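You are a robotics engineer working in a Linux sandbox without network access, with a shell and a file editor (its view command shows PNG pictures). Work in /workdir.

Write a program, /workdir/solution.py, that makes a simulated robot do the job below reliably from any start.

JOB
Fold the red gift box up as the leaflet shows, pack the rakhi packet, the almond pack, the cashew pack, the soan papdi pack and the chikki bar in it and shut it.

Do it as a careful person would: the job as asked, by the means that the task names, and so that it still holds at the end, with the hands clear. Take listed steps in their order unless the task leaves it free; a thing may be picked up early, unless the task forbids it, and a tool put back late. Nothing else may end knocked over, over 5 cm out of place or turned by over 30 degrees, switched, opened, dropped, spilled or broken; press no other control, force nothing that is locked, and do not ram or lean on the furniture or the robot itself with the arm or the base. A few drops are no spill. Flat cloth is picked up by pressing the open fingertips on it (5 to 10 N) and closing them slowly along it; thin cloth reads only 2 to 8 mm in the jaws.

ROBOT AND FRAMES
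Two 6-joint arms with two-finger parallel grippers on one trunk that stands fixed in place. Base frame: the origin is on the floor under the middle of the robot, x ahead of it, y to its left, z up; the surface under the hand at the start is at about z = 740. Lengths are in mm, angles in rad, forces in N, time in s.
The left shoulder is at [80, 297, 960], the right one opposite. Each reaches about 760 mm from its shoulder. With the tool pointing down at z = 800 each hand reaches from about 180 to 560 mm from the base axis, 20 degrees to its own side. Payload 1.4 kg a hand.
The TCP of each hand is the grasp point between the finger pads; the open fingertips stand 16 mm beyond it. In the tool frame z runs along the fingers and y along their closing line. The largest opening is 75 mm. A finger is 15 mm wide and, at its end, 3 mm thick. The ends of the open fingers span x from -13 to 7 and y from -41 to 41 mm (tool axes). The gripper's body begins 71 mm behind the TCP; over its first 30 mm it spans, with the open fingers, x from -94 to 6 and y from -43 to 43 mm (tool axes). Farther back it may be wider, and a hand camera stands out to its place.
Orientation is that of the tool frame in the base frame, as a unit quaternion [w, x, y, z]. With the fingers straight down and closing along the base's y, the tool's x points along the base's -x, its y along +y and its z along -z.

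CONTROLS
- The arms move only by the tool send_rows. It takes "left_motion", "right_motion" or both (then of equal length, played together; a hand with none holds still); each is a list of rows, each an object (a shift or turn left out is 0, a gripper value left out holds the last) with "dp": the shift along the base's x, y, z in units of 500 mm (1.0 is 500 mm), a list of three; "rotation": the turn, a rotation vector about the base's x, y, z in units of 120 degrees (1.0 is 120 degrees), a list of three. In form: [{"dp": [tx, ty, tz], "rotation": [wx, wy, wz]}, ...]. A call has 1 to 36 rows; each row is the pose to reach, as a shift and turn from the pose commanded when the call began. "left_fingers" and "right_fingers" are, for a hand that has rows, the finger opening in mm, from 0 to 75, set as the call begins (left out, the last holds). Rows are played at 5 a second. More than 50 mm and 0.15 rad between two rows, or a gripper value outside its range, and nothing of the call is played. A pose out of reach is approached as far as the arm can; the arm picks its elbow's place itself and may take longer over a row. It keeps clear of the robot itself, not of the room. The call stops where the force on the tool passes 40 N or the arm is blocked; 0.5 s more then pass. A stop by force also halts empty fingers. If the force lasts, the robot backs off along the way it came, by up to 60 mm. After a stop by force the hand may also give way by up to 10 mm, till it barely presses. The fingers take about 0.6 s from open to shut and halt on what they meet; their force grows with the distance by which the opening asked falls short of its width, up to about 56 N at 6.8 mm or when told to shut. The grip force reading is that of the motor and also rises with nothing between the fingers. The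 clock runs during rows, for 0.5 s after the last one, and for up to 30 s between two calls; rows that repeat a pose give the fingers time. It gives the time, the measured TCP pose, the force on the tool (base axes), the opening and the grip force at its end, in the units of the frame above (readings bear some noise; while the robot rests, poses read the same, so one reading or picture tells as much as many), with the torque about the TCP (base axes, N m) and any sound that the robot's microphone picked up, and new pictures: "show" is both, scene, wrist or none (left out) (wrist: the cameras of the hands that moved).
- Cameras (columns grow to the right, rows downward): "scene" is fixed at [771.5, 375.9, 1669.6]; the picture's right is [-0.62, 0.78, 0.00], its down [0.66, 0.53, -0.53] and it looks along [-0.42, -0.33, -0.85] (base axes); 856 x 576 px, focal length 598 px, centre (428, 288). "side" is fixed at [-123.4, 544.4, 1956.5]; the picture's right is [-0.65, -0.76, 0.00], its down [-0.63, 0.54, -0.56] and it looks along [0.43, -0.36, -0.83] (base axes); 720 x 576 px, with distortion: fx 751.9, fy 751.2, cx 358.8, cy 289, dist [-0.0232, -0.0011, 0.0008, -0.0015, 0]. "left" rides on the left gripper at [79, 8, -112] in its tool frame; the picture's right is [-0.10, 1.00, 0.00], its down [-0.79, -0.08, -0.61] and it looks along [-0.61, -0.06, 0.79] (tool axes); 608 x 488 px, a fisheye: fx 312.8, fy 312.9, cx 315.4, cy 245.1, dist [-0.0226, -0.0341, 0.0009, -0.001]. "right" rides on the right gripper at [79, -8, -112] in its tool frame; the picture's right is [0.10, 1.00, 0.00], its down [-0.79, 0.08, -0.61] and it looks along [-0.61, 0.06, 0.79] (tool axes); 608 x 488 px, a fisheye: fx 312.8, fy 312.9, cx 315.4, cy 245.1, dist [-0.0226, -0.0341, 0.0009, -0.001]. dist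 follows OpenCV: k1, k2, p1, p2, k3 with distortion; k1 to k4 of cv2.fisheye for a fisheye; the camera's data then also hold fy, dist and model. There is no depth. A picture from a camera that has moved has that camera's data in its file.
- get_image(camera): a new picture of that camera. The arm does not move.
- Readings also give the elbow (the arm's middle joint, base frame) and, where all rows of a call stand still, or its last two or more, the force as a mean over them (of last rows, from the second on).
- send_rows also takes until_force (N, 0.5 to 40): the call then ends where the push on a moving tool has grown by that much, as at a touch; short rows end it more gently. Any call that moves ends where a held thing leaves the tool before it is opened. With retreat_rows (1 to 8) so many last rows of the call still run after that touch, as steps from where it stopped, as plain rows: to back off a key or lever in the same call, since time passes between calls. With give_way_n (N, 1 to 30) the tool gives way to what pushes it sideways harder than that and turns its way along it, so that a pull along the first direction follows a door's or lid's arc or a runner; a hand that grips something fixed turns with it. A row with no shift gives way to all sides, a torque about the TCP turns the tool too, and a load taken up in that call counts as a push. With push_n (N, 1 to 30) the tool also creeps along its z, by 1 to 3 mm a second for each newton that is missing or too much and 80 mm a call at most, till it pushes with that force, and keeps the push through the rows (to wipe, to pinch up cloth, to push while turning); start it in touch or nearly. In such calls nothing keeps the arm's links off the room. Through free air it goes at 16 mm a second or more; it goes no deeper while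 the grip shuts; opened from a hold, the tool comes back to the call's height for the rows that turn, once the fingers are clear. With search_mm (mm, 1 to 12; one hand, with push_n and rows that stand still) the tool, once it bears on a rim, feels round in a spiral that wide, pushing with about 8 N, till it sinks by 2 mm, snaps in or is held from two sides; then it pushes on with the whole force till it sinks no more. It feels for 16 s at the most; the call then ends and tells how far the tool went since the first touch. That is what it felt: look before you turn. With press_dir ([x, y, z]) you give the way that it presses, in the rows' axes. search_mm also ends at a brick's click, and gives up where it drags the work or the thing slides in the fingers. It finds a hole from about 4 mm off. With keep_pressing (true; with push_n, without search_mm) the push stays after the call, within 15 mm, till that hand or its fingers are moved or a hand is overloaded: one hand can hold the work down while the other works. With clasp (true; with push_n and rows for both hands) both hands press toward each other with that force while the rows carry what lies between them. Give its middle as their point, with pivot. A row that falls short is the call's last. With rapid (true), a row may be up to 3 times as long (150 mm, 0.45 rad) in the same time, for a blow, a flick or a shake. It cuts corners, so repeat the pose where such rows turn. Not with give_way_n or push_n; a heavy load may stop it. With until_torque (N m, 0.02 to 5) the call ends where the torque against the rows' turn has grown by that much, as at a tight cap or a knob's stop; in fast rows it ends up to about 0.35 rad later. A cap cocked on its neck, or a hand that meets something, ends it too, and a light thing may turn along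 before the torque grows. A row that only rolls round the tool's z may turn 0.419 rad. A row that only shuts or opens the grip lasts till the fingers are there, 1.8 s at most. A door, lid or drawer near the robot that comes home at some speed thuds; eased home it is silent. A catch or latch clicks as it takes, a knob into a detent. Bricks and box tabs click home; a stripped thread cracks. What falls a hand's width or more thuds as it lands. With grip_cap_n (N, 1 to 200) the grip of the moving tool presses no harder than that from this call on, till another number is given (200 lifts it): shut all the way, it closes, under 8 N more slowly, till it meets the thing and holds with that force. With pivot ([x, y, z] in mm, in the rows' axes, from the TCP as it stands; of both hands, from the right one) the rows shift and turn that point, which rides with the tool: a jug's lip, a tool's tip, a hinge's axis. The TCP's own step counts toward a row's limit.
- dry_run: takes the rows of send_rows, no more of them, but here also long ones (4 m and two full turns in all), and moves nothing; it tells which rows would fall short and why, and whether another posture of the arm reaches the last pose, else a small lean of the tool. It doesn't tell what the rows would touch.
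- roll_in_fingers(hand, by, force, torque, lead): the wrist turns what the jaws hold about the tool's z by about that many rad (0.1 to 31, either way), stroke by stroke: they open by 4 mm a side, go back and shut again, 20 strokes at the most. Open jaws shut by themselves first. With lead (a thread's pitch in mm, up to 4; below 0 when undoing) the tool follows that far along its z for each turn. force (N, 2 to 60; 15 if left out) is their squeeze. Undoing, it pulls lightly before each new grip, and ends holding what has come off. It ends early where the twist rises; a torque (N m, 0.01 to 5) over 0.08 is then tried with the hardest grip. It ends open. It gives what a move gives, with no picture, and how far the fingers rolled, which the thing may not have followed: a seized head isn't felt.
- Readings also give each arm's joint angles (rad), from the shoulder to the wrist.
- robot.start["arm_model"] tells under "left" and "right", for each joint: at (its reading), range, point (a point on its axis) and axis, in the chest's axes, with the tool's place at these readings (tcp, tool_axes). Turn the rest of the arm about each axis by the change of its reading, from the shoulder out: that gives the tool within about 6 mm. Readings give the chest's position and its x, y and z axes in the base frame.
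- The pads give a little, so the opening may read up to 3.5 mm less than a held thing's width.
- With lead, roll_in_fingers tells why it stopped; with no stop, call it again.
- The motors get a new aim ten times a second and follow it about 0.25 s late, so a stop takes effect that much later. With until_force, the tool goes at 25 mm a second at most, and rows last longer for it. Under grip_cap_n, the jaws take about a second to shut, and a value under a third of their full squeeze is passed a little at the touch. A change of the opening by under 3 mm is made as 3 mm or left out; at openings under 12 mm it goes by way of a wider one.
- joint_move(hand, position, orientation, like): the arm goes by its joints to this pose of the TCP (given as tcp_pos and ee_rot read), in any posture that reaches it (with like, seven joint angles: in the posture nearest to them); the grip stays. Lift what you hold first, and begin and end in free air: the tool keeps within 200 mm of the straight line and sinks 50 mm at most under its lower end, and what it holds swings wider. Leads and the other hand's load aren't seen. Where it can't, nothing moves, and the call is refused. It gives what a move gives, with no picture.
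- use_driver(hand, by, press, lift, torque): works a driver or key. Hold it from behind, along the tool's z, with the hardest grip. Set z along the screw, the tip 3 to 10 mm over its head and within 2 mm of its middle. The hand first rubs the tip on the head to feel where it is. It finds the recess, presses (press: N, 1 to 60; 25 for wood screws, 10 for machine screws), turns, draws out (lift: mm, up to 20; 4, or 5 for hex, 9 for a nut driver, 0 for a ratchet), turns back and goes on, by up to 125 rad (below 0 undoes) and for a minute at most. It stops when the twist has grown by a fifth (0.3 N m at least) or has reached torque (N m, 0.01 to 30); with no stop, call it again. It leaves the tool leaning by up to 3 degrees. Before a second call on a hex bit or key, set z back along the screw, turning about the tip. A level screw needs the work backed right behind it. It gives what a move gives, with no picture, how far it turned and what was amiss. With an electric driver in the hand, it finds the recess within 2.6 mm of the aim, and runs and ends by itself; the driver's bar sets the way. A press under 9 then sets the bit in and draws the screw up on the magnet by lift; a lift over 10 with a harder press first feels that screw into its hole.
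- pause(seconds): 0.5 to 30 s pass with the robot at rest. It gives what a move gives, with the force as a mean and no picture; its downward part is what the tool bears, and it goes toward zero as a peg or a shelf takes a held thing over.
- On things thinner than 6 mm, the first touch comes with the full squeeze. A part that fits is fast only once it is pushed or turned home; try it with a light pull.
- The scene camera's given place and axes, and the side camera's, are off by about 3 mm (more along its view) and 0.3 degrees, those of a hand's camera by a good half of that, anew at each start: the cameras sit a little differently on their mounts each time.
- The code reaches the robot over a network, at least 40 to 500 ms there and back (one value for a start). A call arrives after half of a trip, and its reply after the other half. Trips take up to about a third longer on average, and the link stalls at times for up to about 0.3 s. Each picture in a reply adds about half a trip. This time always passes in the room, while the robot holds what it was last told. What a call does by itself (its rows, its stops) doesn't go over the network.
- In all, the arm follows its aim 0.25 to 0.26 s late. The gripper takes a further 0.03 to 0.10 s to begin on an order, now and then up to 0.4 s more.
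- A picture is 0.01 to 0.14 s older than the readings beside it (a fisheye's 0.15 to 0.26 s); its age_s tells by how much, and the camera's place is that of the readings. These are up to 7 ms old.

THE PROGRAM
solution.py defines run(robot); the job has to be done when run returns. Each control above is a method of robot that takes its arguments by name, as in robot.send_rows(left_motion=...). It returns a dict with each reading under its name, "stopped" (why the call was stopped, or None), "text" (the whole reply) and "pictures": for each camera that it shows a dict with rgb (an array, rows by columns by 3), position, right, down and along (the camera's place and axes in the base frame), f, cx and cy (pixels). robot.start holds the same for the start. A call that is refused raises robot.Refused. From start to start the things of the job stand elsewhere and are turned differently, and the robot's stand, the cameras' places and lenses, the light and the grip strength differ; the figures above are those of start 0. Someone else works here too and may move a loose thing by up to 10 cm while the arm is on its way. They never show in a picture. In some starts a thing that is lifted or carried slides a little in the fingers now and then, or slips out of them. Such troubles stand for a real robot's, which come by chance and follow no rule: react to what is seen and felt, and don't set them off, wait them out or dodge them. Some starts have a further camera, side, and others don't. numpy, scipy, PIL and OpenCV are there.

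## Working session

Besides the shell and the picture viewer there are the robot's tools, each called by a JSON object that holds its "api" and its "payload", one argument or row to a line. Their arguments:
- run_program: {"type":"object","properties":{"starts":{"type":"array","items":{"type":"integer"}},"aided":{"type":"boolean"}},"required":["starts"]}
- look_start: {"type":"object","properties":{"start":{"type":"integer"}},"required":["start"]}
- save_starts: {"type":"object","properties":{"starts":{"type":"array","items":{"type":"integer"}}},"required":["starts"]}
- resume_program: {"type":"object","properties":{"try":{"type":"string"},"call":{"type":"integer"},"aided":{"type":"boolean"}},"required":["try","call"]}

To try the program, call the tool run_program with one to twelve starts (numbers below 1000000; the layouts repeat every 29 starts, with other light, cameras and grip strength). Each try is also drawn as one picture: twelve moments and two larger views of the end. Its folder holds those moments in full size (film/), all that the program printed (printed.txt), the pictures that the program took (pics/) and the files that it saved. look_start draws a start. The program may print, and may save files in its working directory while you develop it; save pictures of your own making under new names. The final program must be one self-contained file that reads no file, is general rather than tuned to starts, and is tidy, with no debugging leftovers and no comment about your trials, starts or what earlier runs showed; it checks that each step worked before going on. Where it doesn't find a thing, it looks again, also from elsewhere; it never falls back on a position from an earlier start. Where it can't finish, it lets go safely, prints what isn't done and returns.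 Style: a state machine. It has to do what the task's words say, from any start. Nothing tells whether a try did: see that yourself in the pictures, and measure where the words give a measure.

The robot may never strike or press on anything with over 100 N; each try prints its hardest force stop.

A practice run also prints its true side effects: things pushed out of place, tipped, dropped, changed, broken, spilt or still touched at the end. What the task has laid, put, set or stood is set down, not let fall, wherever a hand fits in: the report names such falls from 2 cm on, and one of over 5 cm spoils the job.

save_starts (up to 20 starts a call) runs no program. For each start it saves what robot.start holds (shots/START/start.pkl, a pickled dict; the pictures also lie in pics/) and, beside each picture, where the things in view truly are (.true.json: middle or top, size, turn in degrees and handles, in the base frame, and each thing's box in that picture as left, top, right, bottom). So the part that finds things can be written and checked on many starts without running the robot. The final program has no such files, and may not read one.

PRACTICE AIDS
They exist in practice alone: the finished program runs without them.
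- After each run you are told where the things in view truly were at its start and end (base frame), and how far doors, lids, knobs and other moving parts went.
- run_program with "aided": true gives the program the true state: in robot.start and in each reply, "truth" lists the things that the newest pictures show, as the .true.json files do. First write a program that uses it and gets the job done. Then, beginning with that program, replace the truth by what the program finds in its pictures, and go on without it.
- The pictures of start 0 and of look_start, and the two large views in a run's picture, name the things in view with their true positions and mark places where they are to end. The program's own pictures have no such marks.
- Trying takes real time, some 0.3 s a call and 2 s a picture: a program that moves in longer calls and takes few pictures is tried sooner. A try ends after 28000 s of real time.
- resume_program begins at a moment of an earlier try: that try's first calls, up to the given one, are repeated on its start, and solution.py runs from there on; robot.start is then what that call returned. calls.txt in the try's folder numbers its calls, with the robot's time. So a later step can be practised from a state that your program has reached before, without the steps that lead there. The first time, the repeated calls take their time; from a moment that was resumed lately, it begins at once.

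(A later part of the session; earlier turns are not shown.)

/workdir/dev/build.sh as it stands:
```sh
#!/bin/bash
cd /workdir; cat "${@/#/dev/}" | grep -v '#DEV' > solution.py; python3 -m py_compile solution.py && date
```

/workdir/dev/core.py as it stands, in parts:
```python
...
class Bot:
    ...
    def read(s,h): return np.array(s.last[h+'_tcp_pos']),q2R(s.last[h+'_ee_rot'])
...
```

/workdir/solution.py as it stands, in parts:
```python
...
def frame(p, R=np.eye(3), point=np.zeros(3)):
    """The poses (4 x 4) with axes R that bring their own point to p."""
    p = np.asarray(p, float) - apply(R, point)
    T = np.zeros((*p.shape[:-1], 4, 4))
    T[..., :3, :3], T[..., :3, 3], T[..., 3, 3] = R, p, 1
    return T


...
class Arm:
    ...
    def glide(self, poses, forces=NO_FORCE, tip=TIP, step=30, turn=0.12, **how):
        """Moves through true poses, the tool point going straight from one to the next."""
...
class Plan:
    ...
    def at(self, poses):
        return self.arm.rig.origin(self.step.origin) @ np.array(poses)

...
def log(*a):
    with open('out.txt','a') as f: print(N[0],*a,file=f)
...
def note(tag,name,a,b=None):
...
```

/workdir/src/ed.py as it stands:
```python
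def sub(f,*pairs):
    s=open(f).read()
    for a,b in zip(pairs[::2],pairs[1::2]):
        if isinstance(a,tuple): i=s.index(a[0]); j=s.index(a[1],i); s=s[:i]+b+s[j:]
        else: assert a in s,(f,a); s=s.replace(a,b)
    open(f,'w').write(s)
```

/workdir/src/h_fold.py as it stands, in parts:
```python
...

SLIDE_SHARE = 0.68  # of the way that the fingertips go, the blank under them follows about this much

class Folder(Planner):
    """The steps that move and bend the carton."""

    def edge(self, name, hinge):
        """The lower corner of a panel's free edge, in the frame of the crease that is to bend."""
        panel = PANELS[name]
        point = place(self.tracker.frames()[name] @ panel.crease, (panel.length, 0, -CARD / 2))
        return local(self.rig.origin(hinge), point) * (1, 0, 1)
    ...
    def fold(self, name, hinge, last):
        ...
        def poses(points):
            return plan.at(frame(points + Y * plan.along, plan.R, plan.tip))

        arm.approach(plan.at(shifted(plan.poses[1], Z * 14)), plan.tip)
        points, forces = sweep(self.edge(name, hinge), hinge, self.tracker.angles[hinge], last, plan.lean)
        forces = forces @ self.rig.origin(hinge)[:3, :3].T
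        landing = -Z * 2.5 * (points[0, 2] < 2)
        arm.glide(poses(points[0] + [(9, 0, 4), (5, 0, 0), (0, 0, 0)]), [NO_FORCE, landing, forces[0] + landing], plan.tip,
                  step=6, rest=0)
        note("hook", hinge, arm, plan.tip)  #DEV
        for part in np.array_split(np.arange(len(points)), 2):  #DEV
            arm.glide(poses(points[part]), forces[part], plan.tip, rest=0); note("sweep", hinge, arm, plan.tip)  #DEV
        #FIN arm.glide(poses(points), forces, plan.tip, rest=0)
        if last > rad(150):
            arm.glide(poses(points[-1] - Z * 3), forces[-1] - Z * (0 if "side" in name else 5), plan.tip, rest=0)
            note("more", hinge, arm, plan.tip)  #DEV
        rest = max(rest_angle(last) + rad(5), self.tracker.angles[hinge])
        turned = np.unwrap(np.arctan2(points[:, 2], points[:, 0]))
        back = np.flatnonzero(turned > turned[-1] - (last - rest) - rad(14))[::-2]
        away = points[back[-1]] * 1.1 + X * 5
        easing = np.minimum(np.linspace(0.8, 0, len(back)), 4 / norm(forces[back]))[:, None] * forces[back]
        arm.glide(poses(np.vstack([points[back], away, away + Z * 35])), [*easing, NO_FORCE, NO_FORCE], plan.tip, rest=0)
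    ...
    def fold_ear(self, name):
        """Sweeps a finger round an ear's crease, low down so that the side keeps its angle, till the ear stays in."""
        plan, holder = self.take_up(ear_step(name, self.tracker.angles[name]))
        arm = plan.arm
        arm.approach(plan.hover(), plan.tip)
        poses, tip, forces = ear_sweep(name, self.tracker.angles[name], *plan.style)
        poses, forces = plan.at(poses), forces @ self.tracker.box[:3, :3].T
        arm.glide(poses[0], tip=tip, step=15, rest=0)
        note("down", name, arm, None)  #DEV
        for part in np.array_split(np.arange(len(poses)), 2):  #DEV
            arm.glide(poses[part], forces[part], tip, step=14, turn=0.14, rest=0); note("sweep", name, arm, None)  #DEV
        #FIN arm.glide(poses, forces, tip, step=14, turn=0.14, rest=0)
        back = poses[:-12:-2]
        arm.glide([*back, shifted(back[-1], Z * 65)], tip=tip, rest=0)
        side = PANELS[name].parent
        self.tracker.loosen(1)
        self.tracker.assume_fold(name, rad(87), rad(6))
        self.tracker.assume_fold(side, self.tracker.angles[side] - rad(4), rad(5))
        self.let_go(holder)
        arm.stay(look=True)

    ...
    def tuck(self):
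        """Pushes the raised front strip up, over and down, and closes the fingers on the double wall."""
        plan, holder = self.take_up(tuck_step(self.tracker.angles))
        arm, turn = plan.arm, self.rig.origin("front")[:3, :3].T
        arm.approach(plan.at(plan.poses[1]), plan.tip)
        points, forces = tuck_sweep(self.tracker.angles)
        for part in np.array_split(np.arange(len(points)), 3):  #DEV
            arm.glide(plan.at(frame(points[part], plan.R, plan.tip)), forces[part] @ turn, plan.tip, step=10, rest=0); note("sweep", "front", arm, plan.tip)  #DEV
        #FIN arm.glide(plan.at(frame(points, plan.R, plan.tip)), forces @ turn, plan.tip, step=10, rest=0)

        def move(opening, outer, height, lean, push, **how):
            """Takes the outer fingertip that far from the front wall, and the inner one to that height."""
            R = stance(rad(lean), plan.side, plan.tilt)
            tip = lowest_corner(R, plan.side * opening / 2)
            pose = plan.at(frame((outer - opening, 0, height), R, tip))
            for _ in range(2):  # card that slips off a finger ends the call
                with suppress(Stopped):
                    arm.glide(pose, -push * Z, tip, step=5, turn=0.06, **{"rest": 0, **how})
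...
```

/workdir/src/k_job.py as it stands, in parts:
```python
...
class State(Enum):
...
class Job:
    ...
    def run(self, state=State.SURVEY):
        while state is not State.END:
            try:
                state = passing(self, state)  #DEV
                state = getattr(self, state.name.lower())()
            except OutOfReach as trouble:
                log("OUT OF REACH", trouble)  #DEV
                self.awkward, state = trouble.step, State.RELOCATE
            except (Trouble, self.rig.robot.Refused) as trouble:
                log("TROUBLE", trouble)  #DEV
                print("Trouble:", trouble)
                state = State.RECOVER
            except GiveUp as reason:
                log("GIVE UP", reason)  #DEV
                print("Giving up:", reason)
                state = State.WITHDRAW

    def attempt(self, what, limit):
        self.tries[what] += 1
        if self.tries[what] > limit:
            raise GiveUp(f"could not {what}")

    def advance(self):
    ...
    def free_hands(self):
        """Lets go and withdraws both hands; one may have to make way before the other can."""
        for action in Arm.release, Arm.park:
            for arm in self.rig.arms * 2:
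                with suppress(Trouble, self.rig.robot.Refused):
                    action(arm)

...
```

View /workdir/runs/068_start70/film.png

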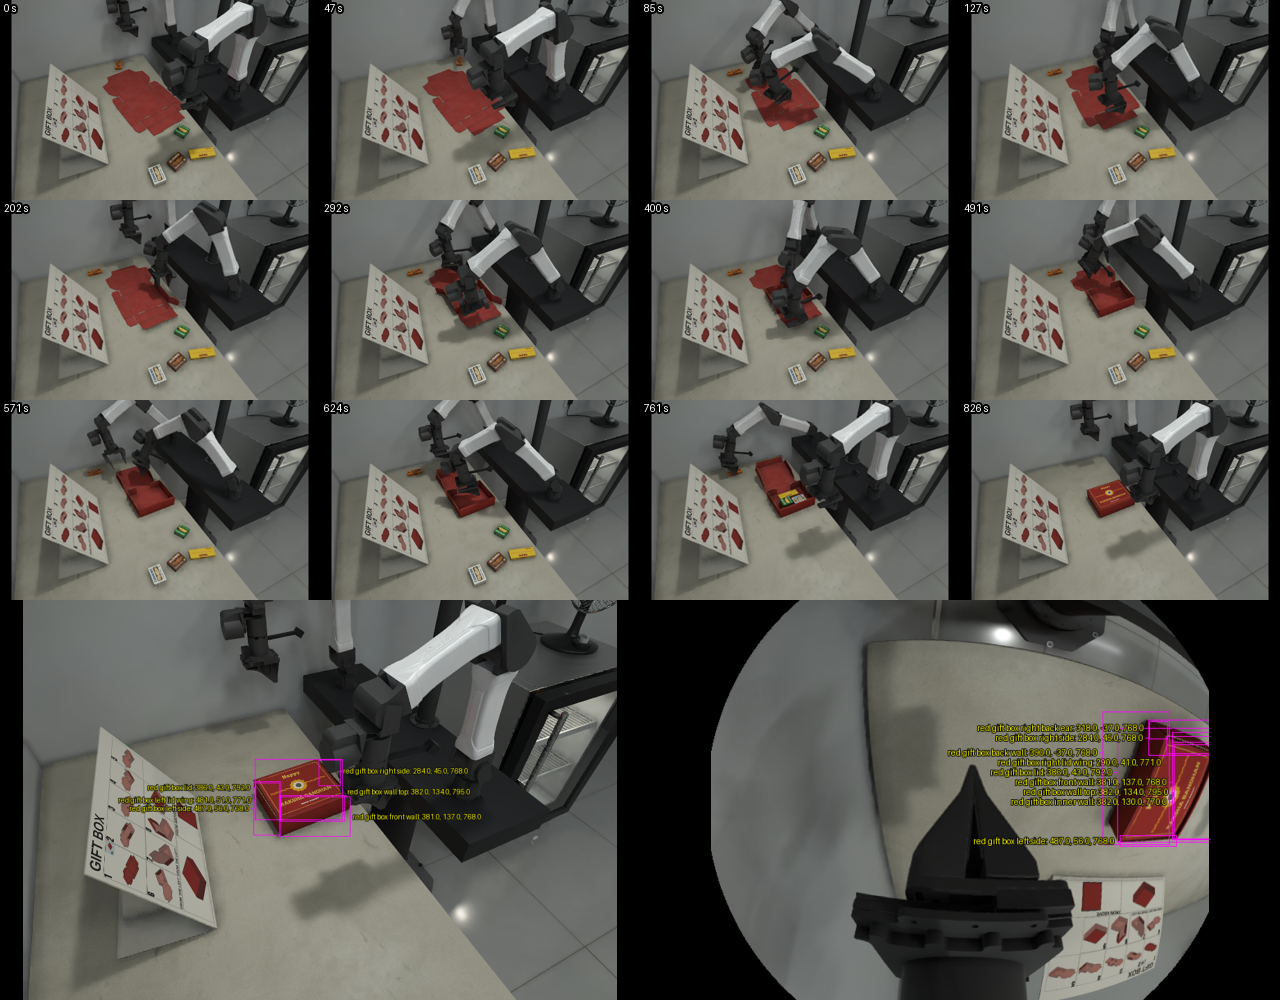

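```bash
cd /workdir/src; cat f_plan.py g_steps.py; cat build.sh
```

```text
from e_arms import *  #DEV
# ---------------------------------------------------------------- planning a step


class Way:
    """Key poses of a hand, the first clear of the work; the tool point that works, a cost and further details."""

    def __init__(self, poses, tip, cost=0.0, **details):
        self.poses, self.tip, self.cost = np.array(poses), tip, cost
        self.__dict__.update(details)


class Step:
    """The ways to do a step, in the frame that is named as its origin.

    touches: what the hand may come near; helper: the other hand's step; force: the push down at the second key pose;
    support: how far from the table's edge the work must stay; swept: boxes that moving card passes through.
    """

    def __init__(self, title, origin, ways, opening, touches=(), helper=None, force=0, support=-np.inf, swept=()):
        self.title, self.origin, self.ways, self.opening, self.touches = title, origin, ways, opening, touches
        self.helper, self.force, self.support, self.swept = helper, force, support, swept
        self.poses, self.tips, self.costs = (np.array([getattr(w, k) for w in ways]) for k in ("poses", "tip", "cost"))


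class Plan:
    """A way, given to an arm."""

    def __init__(self, arm, step, way, score, told):
        self.arm, self.step, self.opening, self.score, self.told = arm, step, step.opening, score, told
        self.__dict__.update(way.__dict__)

    def at(self, poses):
        return self.arm.rig.origin(self.step.origin) @ np.array(poses)

    def hover(self):
        return self.at(self.poses[0])


def lowest_corner(R, across=0.0):
    """The point of a fingertip that is lowest when the tool has these axes."""
    return np.array([0.5 - 5.5 * np.clip(R[2, 0] / 0.15, -1, 1), across, 16])


def upright_axes(headings, tilts):
    return [about(Z, a) @ DOWN @ about(Y, b) for a in rad(headings) for b in rad(tilts)]


def hold_step(spots, force, swept=(), path=np.eye(4)[None]):
    """Pressing the card down at one of the spots (x, y, cost), while the carton goes along a path of poses."""
    ways = []
    for R, (x, y, cost) in product(upright_axes(np.arange(0, 360, 20), [-30, -15, 12, 28]), spots):
        tip = lowest_corner(R)
        hover, down = frame([(x, y, CARD + 55), (x, y, CARD)], R, tip)
        ways.append(Way([hover, *(path @ down), *(path[1:][-1:] @ hover)], tip, cost))
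    return Step("hold the card down", "box", ways, 50, force=force, support=22, swept=swept)


class Planner:
    """Finds which hand can do a step, and how, and brings the hands there."""

    def __init__(self, rig):
        self.rig, self.tracker, self.arms = rig, rig.tracker, rig.arms

    def rank(self, step, arm):
        """The arm's plans that are within its reach and touch nothing else, the best first."""
        origin = self.rig.origin(step.origin)
        poses = origin @ step.poses
        q, margin = self.tracker.joints(arm.hand, poses)
        offset, strain = load_offset(arm.hand, q[:, 1], -Z * step.force, step.tips)
        margin = np.minimum(margin.min(1), np.minimum(q[:, 1] + offset - LOW, HIGH - q[:, 1] - offset).min(1))
        inland = place(poses[:, 1:], step.tips[:, None])[..., 0].min(1) - self.rig.table_edge
        i = np.flatnonzero((margin > 0.02) & (strain < 1.2) & (inland > step.support))
        boxes = self.rig.solids(step.touches) + [(origin @ T, half) for T, half in step.swept]
        room = arm.room(poses[i], step.opening, boxes, tips=not set(step.touches) & set(NAMES)).min(1)
        told = chain(arm.hand, q[i, 1] + offset[i])[0]  # the robot keeps its command clear of itself
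        body = arm.room(told, step.opening, [SHELF], table=0)
        score = 4 * np.minimum(margin[i], 0.25) + np.minimum(room, 14) / 14 - step.costs[i] - strain[i]
        score -= 0.08 * norm(q[i, 0] - arm.aim) + np.maximum(14 - body, 0) / 4
        return [Plan(arm, step, step.ways[i[k]], score[k], told[k]) for k in np.argsort(-score) if room[k] > 2]

    def choose(self, step):
        """The best plan for the step and the helping hand's plan that goes with it; or None."""
        pairs = []
        for arm in self.arms:
            plans = self.rank(step, arm)[:12]
            if not step.helper:
                pairs += [(plan.score, plan, None) for plan in plans[:1]]
                continue
            helps = self.rank(step.helper, arm.other) if plans else []
            scores = np.array([help.score for help in helps])
            poses = np.array([[*help.at(help.poses), help.told] for help in helps])
            found = 0
            for plan in plans if helps else ():
                gap = arm.other.gap_to(poses, step.helper.opening, arm.balls(plan.at(plan.poses), step.opening)).min(1)
                score = plan.score + scores + np.minimum(gap, 40) / 12 - 99 * (gap < 10)
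                if gap.max() >= 10:
                    pairs.append((score.max(), plan, helps[score.argmax()]))
                    helps[score.argmax()].gap = gap[score.argmax()]  #DEV
                    found += 1
                if found == 3:
                    break
        return max(pairs, key=lambda pair: pair[0])[1:] if pairs else None

    def require(self, step):
        pair = self.choose(step)
        if pair is None:
            raise OutOfReach(step)
        return pair

    def take_up(self, step):
        """Brings the hands over their work, and one that holds the card down onto it; returns their plans."""
        pair = plan, helper = self.require(step)
        arm, other = plan.arm, plan.arm.other
        note(step.title, "", plan, helper)  #DEV
        arm.regain()
        other.regain()
        if not helper:
            if arm.gap_to(plan.at(plan.poses), plan.opening, other.balls()).min() < 30:
                other.park()
            arm.travel(plan.hover(), plan.opening, rest=1, look=True)
            self.rig.verify()
            return pair
        first, second = helper, plan
        if other.gap_to(helper.hover(), 75, arm.balls()) < arm.gap_to(plan.hover(), 75, other.balls()):
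            first, second = plan, helper
        first.arm.travel(first.hover(), first.opening)
        nodes = second.arm.route(second.hover(), 75)
        if nodes is None:
            first.arm.park()
            second.arm.travel(second.hover(), second.opening)
            second, nodes = first, first.arm.route(first.hover(), 75)
        if nodes is None:
            raise Trouble("the arms are in each other's way")
        second.arm.follow(nodes, rest=1, fingers=second.opening, look=True)
        self.rig.verify()
        if helper.step.force:
            self.press(helper)
        return pair

    def press(self, plan):
        down, force = plan.at(plan.poses[1]), plan.step.force
        plan.arm.glide([shifted(down, Z * 12), down, down], [NO_FORCE, NO_FORCE, -Z * force], plan.tip, 15, rest=0)
        log("  press", plan.arm.hand, force, plan.arm.force)  #DEV
        if plan.arm.force[2] < force * 0.6 - 7:
            raise Trouble("the pressing hand does not bear on the card")

    def let_go(self, plan, **how):
        arm = plan.arm
        arm.glide([arm.goal, shifted(arm.goal, Z * 10), shifted(arm.goal, Z * 60)], tip=plan.tip, **{"rest": 0, **how})


class OutOfReach(Trouble):
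    def __init__(self, step):
        super().__init__("the hands cannot get there to " + step.title)
        self.step = step


from f_plan import *  #DEV
# ---------------------------------------------------------------- ways to work the card
# A crease's frame has x toward the panel's free edge as it lies flat, y along the crease and z up.

ALONG = {"side": (-58, 0, 58), "wing": (-22, 22), "flap": (-50, 0, 50), "inner": (-18, 18)}
TILTS = rad([-24, -12, 0, 12, 24])
LID, LID_RAISED, LID_AJAR = family("back"), rad(75), rad(156)


def stance(lean, side, tilt=0.0):
    """Tool axes that close across a crease, leaning out over it and tilted along it."""
    z = np.array([-np.sin(lean), 0, -np.cos(lean)])
    y = side * np.array([-np.cos(lean), 0, np.sin(lean)])
    return np.c_[np.cross(y, z), y, z] @ about(Y, tilt)


def radial(a):
    return np.stack([np.cos(a), 0 * a, np.sin(a)], -1)


def some(rows, count):
    return rows[np.linspace(0, len(rows) - 1, count).round().astype(int)]


def holding(hinge, swept):
    """The other hand's step while that crease is bent."""
    if hinge == "front":
        return hold_step([(x, y, 0) for x in (-35, 0, 35) for y in (25, 50)], 20, swept)
    if hinge == "flap":
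        return hold_step([(x, y, 0) for x in (-35, 0, 35) for y in (-20, 30, 60)], 14, swept)
    s = np.sign(PANELS[hinge].crease[0, 3])
    rows, force = ((-62, 0, 62), 24) if "side" in hinge else ((175, 215, 250, 280), 18)
    return hold_step([(-s * x, y, abs(x - 20) / 100) for x in (-25, 5, 35) for y in rows], force, swept)


def pry_step(name):
    length = PANELS[name].length
    level = np.arcsin(CARD / (length + 10))
    keys = [((6, 0, 45), level), ((6, 0, 0), level), ((-18, 0, 42), -0.7)]
    ways = []
    for side, tilt, along in product((1, -1), TILTS, ALONG[name.rstrip("+-")]):
        outer = lowest_corner(stance(0, side, tilt), -side * (length + 19) / 2)
        edge = np.array([length, along, -CARD / 2])
        poses = [frame(edge + by, stance(lean, side, tilt), outer) for by, lean in keys]
        ways.append(Way(poses, outer, abs(along) / 300 + 4 * abs(tilt), side=side, tilt=tilt, level=level))
    return Step("pry up the " + name, name, ways, length + 19, family(name), force=20, support=-length - 6)


def sweep(edge, hinge, rest, last, lean):
    """The fingertip's way and push that carry an edge round a crease, from where it rests up to the angle last."""
    first, radius = np.arctan2(edge[2], edge[0]), norm(edge)
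    a = np.linspace(first, first + last - rest, int((last - rest) * radius / (5 if radius < 80 else 10)) + 2)
    depth = np.minimum(max(edge[2] + CARD / 2, 4) + 8 * (a - first), 16 if radius > 80 or "wing" in hinge else 12.5)
    points = radius * radial(a) - depth[:, None] * radial(np.maximum(a, np.pi / 2 - lean))
    turning = crease_moment(hinge, a - first + rest, rest) / (radius - np.minimum(depth, 12.5))
    grip = np.clip(2 - (a + lean - rad(10)) / rad(35), 0, 1) * (4 if radius < 80 else 2.5)
    return points, turning[:, None] * radial(a + np.pi / 2) - grip[:, None] * radial(a)


def fold_states(angles, hinge, last):
    """The carton's frames as a crease is bent up to that angle; a side that is folded far over splays its ears."""
    states = []
    for angle in np.r_[np.linspace(rad(40), min(last, rad(135)), 4), rad([147, 154, 158] if last > rad(150) else [])]:
        splay = -rad(np.interp(deg(angle), [136, 147, 154, 158], [0, 28, 50, 66]))
        ears = dict.fromkeys(family(hinge)[1:], splay) if "side" in hinge else {}
        states.append(panel_frames(np.eye(4), {**angles, hinge: angle, **ears}))
    return states


def fold_step(name, hinge, edge, angles, last):
    ways, leans = [], rad([10, 6, 1])
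    for lean in leans:
        points = sweep(edge, hinge, angles[hinge], last, lean)[0]
        points = np.vstack([points[0] + (8, 0, 50), points[0] + X * 12, some(points, 6)])
        for side, tilt, along in product((1, -1), rad([-30, -15, 0, 15, 30]), ALONG[name.rstrip("+-")]):
            R = stance(lean, side, tilt)
            tip = lowest_corner(R, -side * 37.5)
            cost = abs(along) / 200 + abs(tilt) / 2 + 6 * (leans[0] - lean)
            ways.append(Way(frame(points + Y * along, R, tip), tip, cost, R=R, along=along, lean=lean))
    states = fold_states(angles, hinge, last)
    holder = holding(hinge, [box for frames in states for box in panel_boxes(frames, family(hinge))])
    into_crease = np.linalg.inv(states[0][PANELS[hinge].parent] @ PANELS[hinge].crease)
    ears = [(into_crease @ T, half) for frames in states[4:] for T, half in panel_boxes(frames, family(hinge)[1:])]
    return Step("fold the " + hinge, hinge, ways, 75, family(hinge), holder, swept=ears)


def ear_sweep(name, angle, headings, lean, tilt):
    """The tool's poses, its working point and its push round an ear's crease, in the box's frame."""
    s, e = np.sign(PANELS[name].crease[:2, 3])
    a = np.linspace(angle - rad(17), rad(160), int((rad(177) - angle) / rad(10)) + 2)
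    turns = np.linspace(*headings, len(a))
    points = 44 * np.c_[-np.sin(a), np.cos(a), 0 * a]
    face = np.array([np.cos(turns[0]), np.sin(turns[0]), 0])
    points[0] += face * max(60 * np.sin(turns[0] - angle) + 13 - points[0] @ face, 0)  # the whole finger clears the ear
    points = (points + (103, 83.3, 11)) * (s, e, 1)
    turns = (s < 0) * np.pi + s * e * turns
    tip = np.array([6, -s * e * 37.5, 16])
    pushes = np.c_[-s * np.cos(a), -e * np.sin(a), 0 * a] * np.clip(0.3 + (a - angle) / 2.5, 0, 1.4)[:, None]
    return frame(points, about(Z, turns) @ stance(lean, s * e, tilt), tip), tip, pushes


def ear_step(name, angle):
    ways = []
    for first, last, tilt, lean in product(rad([-35, -18, 0, 8]), rad([-8, 0, 20, 40]), rad([0, 14, 28]), rad([10, 1])):
        poses, tip, _ = ear_sweep(name, angle, (first, last), lean, tilt)
        keys = [shifted(poses[0], Z * 62), *some(poses, 6), shifted(poses[max(len(poses) - 10, 0)], Z * 62)]
        ways.append(Way(keys, tip, abs(first - min(angle, 0)) + abs(last - 0.45) + abs(tilt - 0.2) + (lean < 0.1) / 2,
                        style=((first, last), lean, tilt)))
    spots = [(x, y, 0) for x in (-40, 0, 40) for y in ((40, 115, 170) if "fore" in name else (-40, -110))]
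    return Step("fold the ear " + name, "box", ways, 75, [name] + family(PANELS[name].parent), hold_step(spots, 16))


def pinch_step(name, angle, alongs, height):
    """Closing the fingers on a standing panel, so that it stands at that angle."""
    ways = []
    for side, tilt, along in product((1, -1), TILTS, alongs):
        R = stance(np.pi / 2 - angle, side, tilt)
        tip, point = lowest_corner(R), height * radial(np.array(angle)) + Y * along
        ways.append(Way(frame([point + Z * (68 - height), point], R, tip), tip, abs(tilt) + abs(along) / 200))
    return Step("pinch the " + name, name, ways, 56, [name])


def slide_step(move):
    """Sliding the flat blank under the fingertips of both hands; move is its new pose in its present frame."""
    path = blend(np.eye(4), move, np.linspace(0, 1, 3), np.zeros(3))
    step, step.helper = (hold_step([(x, y, abs(x) / 150 + abs(y - rows[0]) / 150) for x in (-60, 0, 60) for y in rows], 8,
                                   path=path) for rows in ((-60, -115, -5), (215, 165, 110, 270)))
    step.title = "slide the blank"
    return step


def drag_step(angles, move):
    """Sliding the carton by a standing side."""
    ways, path = [], blend(np.eye(4), move, np.linspace(0, 1, 4), np.zeros(3))
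    for name in [name for name in ("side+", "side-") if angles[name] > rad(55)]:
        crease = panel_frames(np.eye(4), angles)["floor"] @ PANELS[name].crease
        for way in pinch_step(name, max(angles[name], rad(84)), (-30, 0, 30), 12).ways:
            hover, pinch = crease @ way.poses
            ways.append(Way([hover, *(path @ pinch), path[-1] @ hover], way.tip, way.cost, name=name))
    return Step("slide the carton", "box", ways, 56, NAMES)


def tuck_sweep(angles):
    """The way and push of a fingertip that take the front strip up and over, in the front crease's frame."""
    front, top, inner = (angles[name] for name in family("front"))
    last = max(rad(192), np.pi / 2 + top + inner)
    turns = np.linspace(front + top + inner, last, int((last - front - top - inner) / rad(7)) + 2)
    crease = WALL * radial(np.minimum(turns - top - inner, np.pi / 2)) + TOP * radial(turns - inner)
    points = crease + PANELS["inner"].length * radial(turns) - 13 * radial(np.maximum(turns, rad(85)))
    return points, np.interp(turns, rad([110, 180]), [1.5, 3.2])[:, None] * radial(turns + np.pi / 2)


def tuck_step(angles):
    points, forces = tuck_sweep(angles)
    clear = points[0] - 18 * radial(np.array(max(sum(angles[name] for name in family("front")) + np.pi / 2, np.pi)))
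    keys, ways = np.vstack([clear + Z * 45, clear, some(points, 5)]), []
    for side, tilt in product((1, -1), TILTS):
        R = stance(rad(14), side, tilt)
        tip = lowest_corner(R, side * 26)
        astride = frame([(-40, 0, 15), (-32, 0, 85)], stance(-rad(2), side, tilt), tip)
        ways.append(Way([*frame(keys, R, tip), *astride], tip, abs(tilt), R=R, side=side, tilt=tilt))
    holder = hold_step([(x, y, 0) for x in (-20, 0, 20) for y in (45, 58, 70)], 18)
    return Step("tuck in the front", "front", ways, 52, family("front") + ["fore+", "fore-"], holder)


def click_step():
    """Pressing on the top of the front wall with the shut fingers."""
    ways = []
    for side, tilt, along in product((1, -1), TILTS, (-25, 0, 25)):
        R = stance(0, side, tilt)
        tip = lowest_corner(R)
        ways.append(Way(frame([(-4, along, WALL + 14), (-4, along, WALL + 2)], R, tip), tip, abs(tilt) + abs(along) / 100))
    return Step("click the tabs home", "front", ways, 0, family("front") + ["fore+", "fore-"], force=27)


def lid_states(angles, totals):
    """The carton's frames as the lid is pushed up through those angles to the table; the back wall goes first."""
    states, now = [], angles["back"] + angles["lid"]
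    for total in totals:
        back = min(angles["back"] + 0.88 * (total - now), rad(89))
        states.append(panel_frames(np.eye(4), {**angles, "back": back, "lid": total - back}))
    return states


def hold_under_lid(states):
    swept = [box for frames in states for box in panel_boxes(frames, LID)]
    return hold_step([(x, y, 0) for x in (-30, 0, 30) for y in (-15, -40)], 14, swept)


def lift_step(angles):
    """Raising the lid by one of its standing wings, which pivots a little between the fingers."""
    totals = np.linspace(angles["back"] + angles["lid"], LID_RAISED, 9)
    states, ways = lid_states(angles, totals), []
    for name, s in (("wing+", 1), ("wing-", -1)):
        creases = np.array([frames["lid"] @ PANELS[name].crease for frames in states])
        for way in pinch_step(name, angles[name], (s * 15,), 22).ways:
            poses = creases @ way.poses[1]
            slip = about(Y, -0.5 * (totals - totals[0]) * np.sign(poses[0, 0, 1]))
            poses = frame(place(poses, way.tip), poses[:, :3, :3] @ slip, way.tip)
            if poses[0, 1, 0] > 0:  # the fingers' broad side faces away from the flap
                ways.append(Way([creases[0] @ way.poses[0], *poses], way.tip, abs(poses[0, 1, 2] + 0.2)))
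    return Step("fold the back wall up", "box", ways, 40, ["lid", "wing+", "wing-"], hold_under_lid(states))


def shut_step(angles):
    """Pushing the lid over from behind with the tips of the shut fingers."""
    now, ways = min(angles["back"] + angles["lid"], LID_AJAR - rad(8)), []
    totals = np.r_[np.linspace(now, LID_AJAR, int((LID_AJAR - now) / rad(8)) + 2), rad([160, 163, 167, 173, 180])]
    states = lid_states(angles, totals)
    lids = np.array([frames["lid"] @ PANELS["back"].crease for frames in states])
    turn = PANELS["back"].crease[:3, :3]
    for lean, side, tilt, along in product(rad([40, 28]), (1, -1), TILTS, (-30, 0, 30)):
        R = turn @ stance(lean, side, tilt)
        tip = lowest_corner(R, side * 3)
        rim = np.maximum(totals, np.pi / 2 - lean + rad(10))
        depth = np.interp(totals, rad([60, 125]), [20, 55])  # sliding down the upright lid keeps the tray on the table
        points = place(lids, (216, along, -CARD / 2)) - depth[:, None] * radial(rim) @ turn.T
        points[:, 2] = np.maximum(points[:, 2], 6)
        clear = points[0] + Y * 22
        ways.append(Way(frame([clear - 45 * R[:, 2], clear, *points], R, tip), tip,
                        abs(tilt) + abs(along) / 100 + (lean < 0.6) * (now < 0.8),
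                        pushes=np.interp(totals, rad([15, 100, 165]), [0, 1.3, 2.3])[:, None] * radial(totals + np.pi / 2) @ turn.T))
    return Step("shut the lid", "box", ways, 0, LID, guide_step())


def guide_step():
    """The shut fingers stand before the front wall as a stop, and then push the flap in behind that wall."""
    ways, points = [], np.array([(22, 62), (3, 40), (24, 56), (22, 104), (-21, 95), (-14, 69), (26, 86)])
    for side, tilt, along in product((1, -1), TILTS, (-30, 0, 30)):
        R = stance(rad(36), side, tilt)
        tip = lowest_corner(R, side * 3)
        ways.append(Way(frame(np.insert(points, 1, along, 1), R, tip), tip, abs(tilt) + abs(along) / 100))
    return Step("guide the flap", "front", ways, 0, family("front") + ["fore+", "fore-"])

#!/bin/bash
# dev build: ./build.sh x1.py
cd /workdir/src; cat [a-k]_*.py x_dev.py "$@" | grep -v '^from [a-z]_[a-z]* import' > /workdir/solution.py; python3 -m py_compile /workdir/solution.py && date
```

```bash
cd /workdir/src; cat > /tmp/e.py <<'E'
from ed import sub
sub('h_fold.py',
'''        for part in np.array_split(np.arange(len(points)), 2):  #DEV
            arm.glide(poses(points[part]), forces[part], plan.tip, rest=0); note("sweep", hinge, arm, plan.tip)  #DEV
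        #FIN arm.glide(poses(points), forces, plan.tip, rest=0)
''','''        for part in legs(points, 2):
            arm.glide(poses(points[part]), forces[part], plan.tip, rest=0)
            note("sweep", hinge, arm, plan.tip)  #DEV
''',
'''        for part in np.array_split(np.arange(len(poses)), 2):  #DEV
            arm.glide(poses[part], forces[part], tip, step=14, turn=0.14, rest=0); note("sweep", name, arm, None)  #DEV
        #FIN arm.glide(poses, forces, tip, step=14, turn=0.14, rest=0)
''','''        for part in legs(poses, 2):
            arm.glide(poses[part], forces[part], tip, step=14, turn=0.14, rest=0)
            note("sweep", name, arm, None)  #DEV
''',
'''        for part in np.array_split(np.arange(len(points)), 3):  #DEV
            arm.glide(plan.at(frame(points[part], plan.R, plan.tip)), forces[part] @ turn, plan.tip, step=10, rest=0); note("sweep", "front", arm, plan.tip)  #DEV
        #FIN arm.glide(plan.at(frame(points, plan.R, plan.tip)), forces @ turn, plan.tip, step=10, rest=0)
''','''        for part in legs(points, 3):
            arm.glide(plan.at(frame(points[part], plan.R, plan.tip)), forces[part] @ turn, plan.tip, step=10, rest=0)
            note("sweep", "front", arm, plan.tip)  #DEV
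''',
'''follows about this much

class Folder''','''follows about this much


def legs(path, count):
    """The indices of a path in so many parts; between two, the trailing arm catches up."""
    return np.array_split(np.arange(len(path)), count)


class Folder''')
sub('k_job.py',
('''            except (Trouble, self.rig.robot.Refused) as trouble:''','''    def attempt'''),
'''            except GiveUp as reason:
                log("GIVE UP", reason)  #DEV
                print("Giving up:", reason)
                state = State.WITHDRAW
            except Exception as trouble:  # whatever else spoils a step: Trouble, a refused call, a shape not foreseen
                log("TROUBLE", trouble, "" if isinstance(trouble, Trouble) else "CRASH " + __import__("traceback").format_exc())  #DEV
                print("Trouble:", trouble)
                state = State.RECOVER

''',
'with suppress(Trouble, self.rig.robot.Refused):','with suppress(Exception):')
E
./pp /tmp/e.py
cat > fin.py <<'E'
# final build: python3 fin.py [target]
import glob,re,sys,ast,collections
t=''.join(open(f).read().rstrip('\n')+'\n\n\n' for f in sorted(glob.glob('/workdir/src/[a-k]_*.py')))
t='\n'.join(l.replace('#FIN ','') for l in t.split('\n') if '#DEV' not in l)
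t=re.sub(r'\n{4,}','\n\n\n',t).rstrip('\n')+'\n'
tree=ast.parse(t); open(sys.argv[1] if sys.argv[1:] else '/workdir/solution.py','w').write(t)
import builtins
words=collections.Counter(re.findall(r'[A-Za-z_]\w*',t))
defs=set()
for n in ast.walk(tree):
    if isinstance(n,(ast.FunctionDef,ast.ClassDef)): defs.add(n.name)
    elif isinstance(n,ast.Name) and isinstance(n.ctx,ast.Store): defs.add(n.id)
    elif isinstance(n,ast.Attribute) and isinstance(n.ctx,ast.Store): defs.add(n.attr)
    elif isinstance(n,ast.arg): defs.add(n.arg)
    elif isinstance(n,ast.alias): defs.add(n.asname or n.name)
    elif isinstance(n,ast.ExceptHandler) and n.name: defs.add(n.name)
print('once:',[d for d in defs if words[d]<2])
print('undefined:',{n.id for n in ast.walk(tree) if isinstance(n,ast.Name) and n.id not in defs and not hasattr(builtins,n.id)})
for f in ast.walk(tree):
    if isinstance(f,ast.FunctionDef):
        st={n.id for n in ast.walk(f) if isinstance(n,ast.Name) and isinstance(n.ctx,ast.Store)}|{a.arg for a in f.args.args}
        ld={n.id for n in ast.walk(f) if isinstance(n,ast.Name) and isinstance(n.ctx,ast.Load)}
        if st-ld-{'_','self'}: print('unused in',f.name,st-ld-{'_','self'})
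L=t.split('\n'); print(len(L),'lines; longest',max(map(len,L)),'; >120:',sum(len(l)>120 for l in L))
E
python3 fin.py /tmp/final.py; cat c_carton.py d_track.py
```

```text
once: ['flaps', 'lock', 'relocate', 'survey', 'read_joints', 'fold_doubt']
undefined: set()
unused in tuck_step {'forces'}
2419 lines; longest 146 ; >120: 15
from b_cam import *  #DEV
# ---------------------------------------------------------------- the carton
# Box frame: origin on the table under the middle of the floor, y toward the lid.

CARD = 2.8
WALL = 53.1
TOP = 6.7


def mirrored(half):
    return half + [(-x, y) for x, y in half[::-1]]


def cut_blank():
    """For each panel: its parent, its outline, the middle of its crease and the way from there to its free edge."""
    tab = [(39.5, -198.3), (40.5, -201.3), (71.5, -201.3), (72.5, -198.3)]
    panels = {
        "floor": (None, mirrored([(101.5, -86.6), (101.5, 86.5)]), None, None),
        "front": ("floor", mirrored([(102.5, -139.7), (102.5, -86.6)]), (0, -86.6), (0, -1)),
        "top": ("front", mirrored([(99, -146.4), (99.5, -139.7)]), (0, -139.7), (0, -1)),
        "inner": ("top", mirrored(tab + [(96, -198.3), (99, -146.4)]), (0, -146.4), (0, -1)),
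        "back": ("floor", mirrored([(101.3, 86.5), (101.3, 139.5)]), (0, 86.5), (0, 1)),
        "lid": ("back", mirrored([(97.2, 139.5), (97.2, 302.7)]), (0, 139.5), (0, 1)),
        "flap": ("lid", mirrored([(93, 302.7), (80.5, 347.6)]), (0, 302.7), (0, 1)),
    }
    side = [(101.5, -83.3), (154.7, -83.3), (154.7, 83.3), (101.5, 83.3)]
    ear = [(105, 83.3), (152.8, 83.3), (152.8, 124), (143.3, 143.6), (105, 143.6)]
    wing = [(97.2, 146), (104, 147.3), (112, 152.3), (121, 160.5), (131, 174), (142.2, 195), (142.2, 278.5),
            (97.2, 296.5)]
    for s, sign in ((1, "+"), (-1, "-")):
        panels["side" + sign] = ("floor", np.multiply(side, (s, 1)), (s * 101.5, 0), (s, 0))
        for e, name in ((-1, "fore"), (1, "aft")):
            panels[name + sign] = ("side" + sign, np.multiply(ear, (s, e)), (s * 128.9, e * 83.3), (0, e))
        panels["wing" + sign] = ("lid", np.multiply(wing, (s, 1)), (s * 97.2, 236), (s, 0))
    return panels


class Panel:
    def __init__(self, name, parent, outline, crease, way):
        self.name, self.parent, self.outline = name, parent, np.array(outline, float)
        low, high = self.outline.min(0), self.outline.max(0)
        self.middle, self.half = np.append((low + high) / 2, 0), np.append(high - low, CARD) / 2
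        corners = np.pad(self.outline, ((0, 0), (0, 1)))
        self.rim = np.vstack([np.linspace(a, b, int(norm(b - a) / 25) + 1, endpoint=False)
                              for a, b in zip(corners, np.roll(corners, -1, 0))])
        self.mask = np.zeros((1200, 700), "u1")
        cv2.fillPoly(self.mask, [np.round((self.outline + [175, 220]) * 32).astype("i4")], 1, shift=4)
        if parent:
            way = np.append(way, 0.0)
            self.crease = frame(np.append(crease, 0), np.c_[way, np.cross(Z, way), Z])
            self.length = ((self.outline - crease) @ way[:2]).max() - 3 * (name == "inner")  # less its tabs

    def covers(self, points):
        i = np.clip(np.round((points[:, :2] + [175, 220]) * 2), 0, [699, 1199]).astype(int)
        return self.mask[i[:, 1], i[:, 0]] > 0


PANELS = {name: Panel(name, *data) for name, data in cut_blank().items()}
NAMES = list(PANELS)
FOLDS = NAMES[1:]
SLOT = np.array([(39.5, -82.2), (39.5, -77.6), (72.5, -77.6), (72.5, -82.2)])


def lineage(name):
    return [name] + lineage(PANELS[name].parent) if name else []


def family(name):
    return [other for other in NAMES if name in lineage(other)]


def cut_edges(step=5.0):
    """Points along the blank's cut edges: panel number, place, outward normal."""
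    rows = []
    loops = [(i, panel.outline, 1) for i, panel in enumerate(PANELS.values())]
    for i, loop, outward in loops + [(0, SLOT * (s, 1), -1) for s in (1, -1)]:
        after = np.roll(loop, -1, 0)
        hand = outward * np.sign(np.sum(loop[:, 0] * after[:, 1] - loop[:, 1] * after[:, 0]))
        for a, b in zip(loop, after):
            count = int(norm(b - a) / step)
            normal = unit(b - a)[::-1] * (hand, -hand)
            rows += [(i, *(a + (b - a) * (k + 0.5) / count), 0, *normal, 0) for k in range(count)]
    rows = np.array(rows)
    beyond = rows[:, 1:4] + rows[:, 4:]
    free = ~np.any([p.covers(beyond) & (rows[:, 0] != i) for i, p in enumerate(PANELS.values())], 0)
    return rows[free, 0].astype(int), rows[free, 1:4], rows[free, 4:]


EDGE_PANEL, EDGE_POINT, EDGE_NORMAL = cut_edges()
MOVES_WITH = np.array([[fold in lineage(name) for fold in FOLDS] for name in NAMES])


def panel_frames(box, angles):
    """For each panel the pose that takes its points on the flat blank into the room."""
    frames = {"floor": shifted(box, Z * CARD / 2)}
    for name in FOLDS:
        crease = PANELS[name].crease
        fold = frame(crease[:3, 3], about(crease[:3, 1], -angles[name]), crease[:3, 3])
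        frames[name] = frames[PANELS[name].parent] @ fold
    return frames


def card_depth(frames, eye, rays):
    """How far each ray goes till it meets the carton."""
    depth = np.full(len(rays), np.inf)
    for name, T in frames.items():
        start, way = local(T, eye), rays @ T[:3, :3]
        face = np.sign(start[2]) * CARD / 2
        t = np.clip((face - start[2]) / np.where(abs(way[:, 2]) < 1e-6, 1e-6, way[:, 2]), -1, 1e4)
        meets = (t > 0) & (t < depth) & PANELS[name].covers(start + way * t[:, None])
        depth[meets] = t[meets]
    return depth


def rest_angle(folded):
    """Where a crease springs back to after it has been folded that far."""
    return 0.58 * np.maximum(folded - rad(12), 0)


def crease_moment(name, angle, rest):
    """What it takes (N mm) to hold a crease at an angle; a side bears on its ears when it is folded far over."""
    width = 2 * abs(PANELS[name].crease[:3, 1]) @ PANELS[name].half
    strain = np.clip(angle - np.maximum(rest, rest_angle(angle)), 0, None) + rad(7)
    return width * strain + ("side" in name) * 1750 * np.clip(angle - rad(136), 0, rad(24))


def panel_boxes(frames, names):
    """The panels as boxes: pose and half size."""
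    return [(frames[name] @ frame(PANELS[name].middle), PANELS[name].half) for name in names]


from c_carton import *  #DEV
# ---------------------------------------------------------------- tracking

POSE, ANGLES = slice(0, 3), slice(3, 17)
CAMERA = {"left": slice(17, 41), "right": slice(41, 65), "scene": slice(65, 71), "side": slice(71, 77)}
# A hand's errors: joint zeros, shift and tilt of its shoulder, its camera's mount, and what holds only nearby.
HAND_DOUBT = [0.02, 0.02, 0.02, 0.04, 0.04, 0.05] + [9] * 3 + [0.015] * 3 + [1.5] * 3 + [0.003] * 3
NEARBY_DOUBT = np.array([1.0] * 3 + [0.0035] * 3)
FIXED_DOUBT = [4] * 3 + [0.005] * 3


def error_basis(hand, q):
    """How the hand's first twelve errors shift and turn the tool; and the tool's pose as read."""
    T, points, axes = chain(hand, q)
    arms = T[..., None, :3, 3] - points
    joints = flip(np.concatenate([np.cross(axes, arms), axes], -1))
    mount = np.zeros_like(joints) + np.eye(6)
    mount[..., :3, 3:] = -skew(arms[..., 0, :])
    return np.concatenate([joints, mount], -1), T


def nudged(T, twist):
    return frame(T[..., :3, 3] + twist[..., :3], spin(twist[..., 3:]) @ T[..., :3, :3])


def find_red_edges(view, pixels, normals, reach):
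    """Along each normal, how far off (px) red card ends, and whether it does so clearly."""
    steps = np.arange(-reach.max() - 4, reach.max() + 4.01, 0.5)
    lines = pixels[:, None] + normals[:, None] * steps[:, None]
    across = normals[:, None, ::-1] * (1, -1)
    colour = sum(view.sample(lines + k * across) for k in (-2.5, 0, 2.5)) / 3
    excess = colour[..., 0] - colour[..., 1]
    red = np.clip(redness(colour) / 0.2 - 1, 0, 1)
    red[~view.shows(lines, 1)] = np.nan
    i = np.arange(8, len(steps) - 8)
    score = np.mean([red[:, i - k] for k in range(2, 8)], 0) - np.min([red[:, i + k] for k in range(1, 6)], 0)
    score += 0.1 * (excess[:, i - 2] - excess[:, i + 2]) / (abs(excess[:, i - 4]) + 10)
    score -= 0.2 * abs(steps[i]) / reach[:, None] + 9 * (abs(steps[i]) > reach[:, None])
    score = np.nan_to_num(score, nan=-1)
    j = i[score.argmax(1)]
    profile = np.take_along_axis(excess, j[:, None] + np.arange(-7, 8), 1)
    inside = profile[:, :3].mean(1, keepdims=True)
    profile[:, 7:] = np.minimum.accumulate(profile[:, 7:], 1)
    share = np.clip((profile - profile[:, -1:]) / np.maximum(inside - profile[:, -1:], 1), 0, 1)
    return steps[j] + (share.sum(1) - 7.5) / 2, score.max(1) > 0.45


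class Tracker:
    """A Kalman filter over the carton's pose and folds and the errors of hands and cameras, fed by card edges."""

    def __init__(self):
        doubt = [1, 1, 1] + [0.01] * 14 + (HAND_DOUBT + list(NEARBY_DOUBT)) * 2 + FIXED_DOUBT * 2
        self.x, self.cov = np.zeros(len(doubt)), np.diag(np.square(doubt))
        self.seen_at = {hand: np.zeros(6) for hand in HANDS}

    @property
    def box(self):
        return frame([*self.x[:2], TABLE], about(Z, self.x[2]))

    @property
    def angles(self):
        return dict(zip(FOLDS, self.x[ANGLES]))

    def frames(self, **angles):
        return panel_frames(self.box, {**self.angles, **angles})

    def snapshot(self):
        return self.x.copy(), self.cov.copy(), dict(self.seen_at)

    def restore(self, snapshot):
        self.x, self.cov, self.seen_at = (part.copy() for part in snapshot)

    def assume(self, index, value, doubt):
        self.x[index], self.cov[index, :], self.cov[:, index] = value, 0, 0
        self.cov[index, index] = np.square(doubt)

    def assume_fold(self, name, angle, doubt):
        self.assume(3 + FOLDS.index(name), angle, doubt)

    def fold_doubt(self, name):
        return np.sqrt(self.cov.diagonal()[3 + FOLDS.index(name)])

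    def loosen(self, shift, folds=rad(0.5)):
        """The carton may have moved by about that many mm."""
        self.cov[range(17), range(17)] += np.square([shift, shift, shift / 150] + [folds] * 14)

    def nearness(self, hand, q):
        return np.exp(-((q - self.seen_at[hand]) ** 2).sum(-1) / 0.5)

    def hand_error(self, hand, q):
        basis, T = error_basis(hand, q)
        errors = self.x[CAMERA[hand]]
        return basis @ errors[:12] + self.nearness(hand, q)[..., None] * errors[18:], T

    def true_pose(self, hand, q):
        twist, T = self.hand_error(hand, q)
        return nudged(T, twist)

    def joints(self, hand, T):
        """The joint readings at which the tool truly stands at T, and their margin."""
        q, margin = solve_joints(hand, T)
        for _ in range(2):
            q, margin = solve_joints(hand, nudged(T, -self.hand_error(hand, q)[0]))
        return q, margin

    def aim(self, view):
        """Corrects the view's pose; returns how its shift and turn depend on its camera's errors."""
        errors = self.x[CAMERA[view.name]]
        if view.name not in HANDS:
            view.pose = nudged(view.told, errors)
            return np.eye(6)
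        basis, T = error_basis(view.name, view.q)
        mount, lever = np.kron(np.eye(2), T[:3, :3]), np.eye(6)
        lever[:3, 3:] = -skew(view.told[:3, 3] - T[:3, 3])
        view.tool = self.true_pose(view.name, view.q)
        view.pose = view.tool @ np.linalg.inv(T) @ nudged(view.told, mount @ errors[12:18])
        return np.hstack([lever @ basis, mount, lever])

    def edges(self, view, hidden):
        """The red faces' borders that the view should show: panel, point, pixel, normal, pixels a mm."""
        frames = self.frames()
        T = np.array(list(frames.values()))[EDGE_PANEL]
        sight = local(T, view.eye) - EDGE_POINT
        own = EDGE_POINT + np.sign(sight[:, 2:]) * Z * CARD / 2
        points = place(T, own)
        pixels = view.project(points)
        slope = np.stack([view.project(points + axis) - pixels for axis in (X, Y, Z)], -1)
        normals = unit(apply(slope @ T[:, :3, :3], np.cross(EDGE_NORMAL, Z))[:, ::-1] * (1, -1))
        outward = (apply(slope @ T[:, :3, :3], EDGE_NORMAL) * normals).sum(1)
        normals *= np.sign(outward)[:, None]
        slope = apply(flip(slope), normals)
        cut_width = -(slope * T[:, :3, 2]).sum(1) * np.sign(sight[:, 2]) * CARD
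        good = view.shows(pixels) & (abs(outward) > 0.14) & ~hidden(view, points)
        good &= card_depth(frames, view.eye, unit(points - view.eye)) > norm(sight) - 4
        clear = np.all([np.isinf(card_depth(frames, view.eye, view.rays(pixels + k * normals))) for k in (2, 4)], 0)
        good &= clear | (cut_width > 2.5)
        return EDGE_PANEL[good], own[good], pixels[good], normals[good], slope[good]

    def sensitivity(self, view, panel, own, slope):
        """The edge points in the room, and how their pixels move with the state."""
        frames = self.frames()
        points = place(np.array(list(frames.values()))[panel], own)
        J = np.zeros((len(points), len(self.x)))
        J[:, :2], J[:, 2] = slope[:, :2], np.cross(points - self.box[:3, 3], slope)[:, 2]
        creases = np.array([frames[name] @ PANELS[name].crease for name in FOLDS])
        levers = np.cross(points[:, None] - creases[:, :3, 3], slope[:, None])
        J[:, ANGLES] = -(levers * creases[:, :3, 1]).sum(-1) * MOVES_WITH[panel]
        camera = self.aim(view)
        J[:, CAMERA[view.name]] = -np.hstack([slope, np.cross(points - view.eye, slope)]) @ camera
        return points, J

    def move_on(self, hand, q):
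        """Errors that held only near the last picture's posture fade."""
        keep, i = self.nearness(hand, q), np.arange(CAMERA[hand].stop - 6, CAMERA[hand].stop)
        self.x[i] *= keep
        self.cov[i] *= keep
        self.cov[:, i] *= keep
        self.cov[i, i] += (1.05 - keep**2) * NEARBY_DOUBT**2
        self.seen_at[hand] = q

    def see(self, view, hidden):
        """Fits the state to a picture; returns how many edge points were found and how many were expected."""
        if view.name in HANDS:
            self.move_on(view.name, view.q)
        prior, information = self.x.copy(), np.linalg.inv(self.cov)
        for limit in (45, 24, 12, 6, 3, 3):
            self.aim(view)
            panel, own, pixels, normals, slope = self.edges(view, hidden)
            if len(panel) < 10:
                return 0, 0
            J = self.sensitivity(view, panel, own, slope)[1]
            reach = np.clip(2 + 2.5 * np.sqrt(((J @ self.cov) * J).sum(1)), 3, limit)
            if reach.max() < limit / 2:
                continue
            offsets, found = find_red_edges(view, pixels, normals, reach)
            target = (pixels * normals).sum(1) + offsets
            noise = np.maximum(0.7, reach / 4)
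            for _ in range(3):
                points, J = self.sensitivity(view, panel, own, slope)
                miss = target - (view.project(points) * normals).sum(1)
                weight = found / (noise**2 + miss**2) / 4
                cov = np.linalg.inv(information + (J.T * weight) @ J)
                self.x += cov @ (J.T @ (weight * miss) - information @ (self.x - prior))
        self.cov = (cov + cov.T) / 2
        self.aim(view)
        view.fit = panel, pixels, normals, offsets, found  #DEV
        return np.sum(found & (abs(miss) < 1.5)), len(found)
```

```bash
cd /workdir/src; grep -n "read_joints\|fold_doubt" *.py | grep -v "^t[0-9]\|^x[0-9]" | cut -c1-120; for f in [a-k]_*.py; do awk -v f=$f 'length>120 && !/#DEV/ {print f": "$0}' $f; done
```

```text
a_kin.py:165:def read_joints(hand, reply):
d_track.py:80:    def fold_doubt(self, name):
e_arms.py:             count = int(max(norm(place(B, tip) - place(A, tip)) / step, apart(A, B)[1] / turn, norm(b - a) / (3 if norm(b) > norm(a) else 6))) + 1
e_arms.py:                   ((0, 0), (-70, 0), (70, 0), (0, 100), (-60, 200), (60, 100), (0, -70), (-60, -120))] for hand in HANDS}
e_arms.py:                 order[arm.hand + "_motion"] = [{"dp": s.tolist(), "rotation": t.tolist()} for s, t in zip(shifts, turns)]
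g_steps.py:     step, step.helper = (hold_step([(x, y, abs(x) / 150 + abs(y - rows[0]) / 150) for x in (-60, 0, 60) for y in rows], 8,
g_steps.py:         ways.append(Way(frame([(-4, along, WALL + 14), (-4, along, WALL + 2)], R, tip), tip, abs(tilt) + abs(along) / 100))
g_steps.py:                         pushes=np.interp(totals, rad([15, 100, 165]), [0, 1.3, 2.3])[:, None] * radial(totals + np.pi / 2) @ turn.T))
h_fold.py:         """Lifts the edge of a flat panel: one finger holds its parent down, the other nips the edge; the hand leans in."""
h_fold.py:         arm.glide(poses(points[0] + [(9, 0, 4), (5, 0, 0), (0, 0, 0)]), [NO_FORCE, landing, forces[0] + landing], plan.tip,
h_fold.py:         arm.glide(poses(np.vstack([points[back], away, away + Z * 35])), [*easing, NO_FORCE, NO_FORCE], plan.tip, rest=0)
i_pack.py:         rows = [(np.roll((s, along), axis), up, np.roll((s, 0), axis)) for axis, s, up in product((0, 1), (1, -1), (1, -1))
i_pack.py:         if pack.name in self.rig.packs and plan.step.origin == "box" and ((corners > HOLD[0] - 7) & (corners < HOLD[1] + 7)).all():
i_pack.py:         crowd = [other for other in self.rig.packs.values() if other.seat is None and pack.gap(pack.pose, [other.box]) < 25]
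j_see.py:         return ramp(off, spread + 5, spread - 5) * ramp(saturation, least / 2, least) * ramp(saturation, most + 0.2, most)
j_see.py:         evidence *= (3 * np.minimum(norm(points - view.eye), norm(self.tracker.box[:3, 3] - view.eye) + 200) / view.focal[0]) ** 2
k_job.py:             scores[self.home_shift] -= norm(np.divide(self.home_shift, (60, 90, 15))) + self.tries[self.awkward.title, self.home_shift]
```

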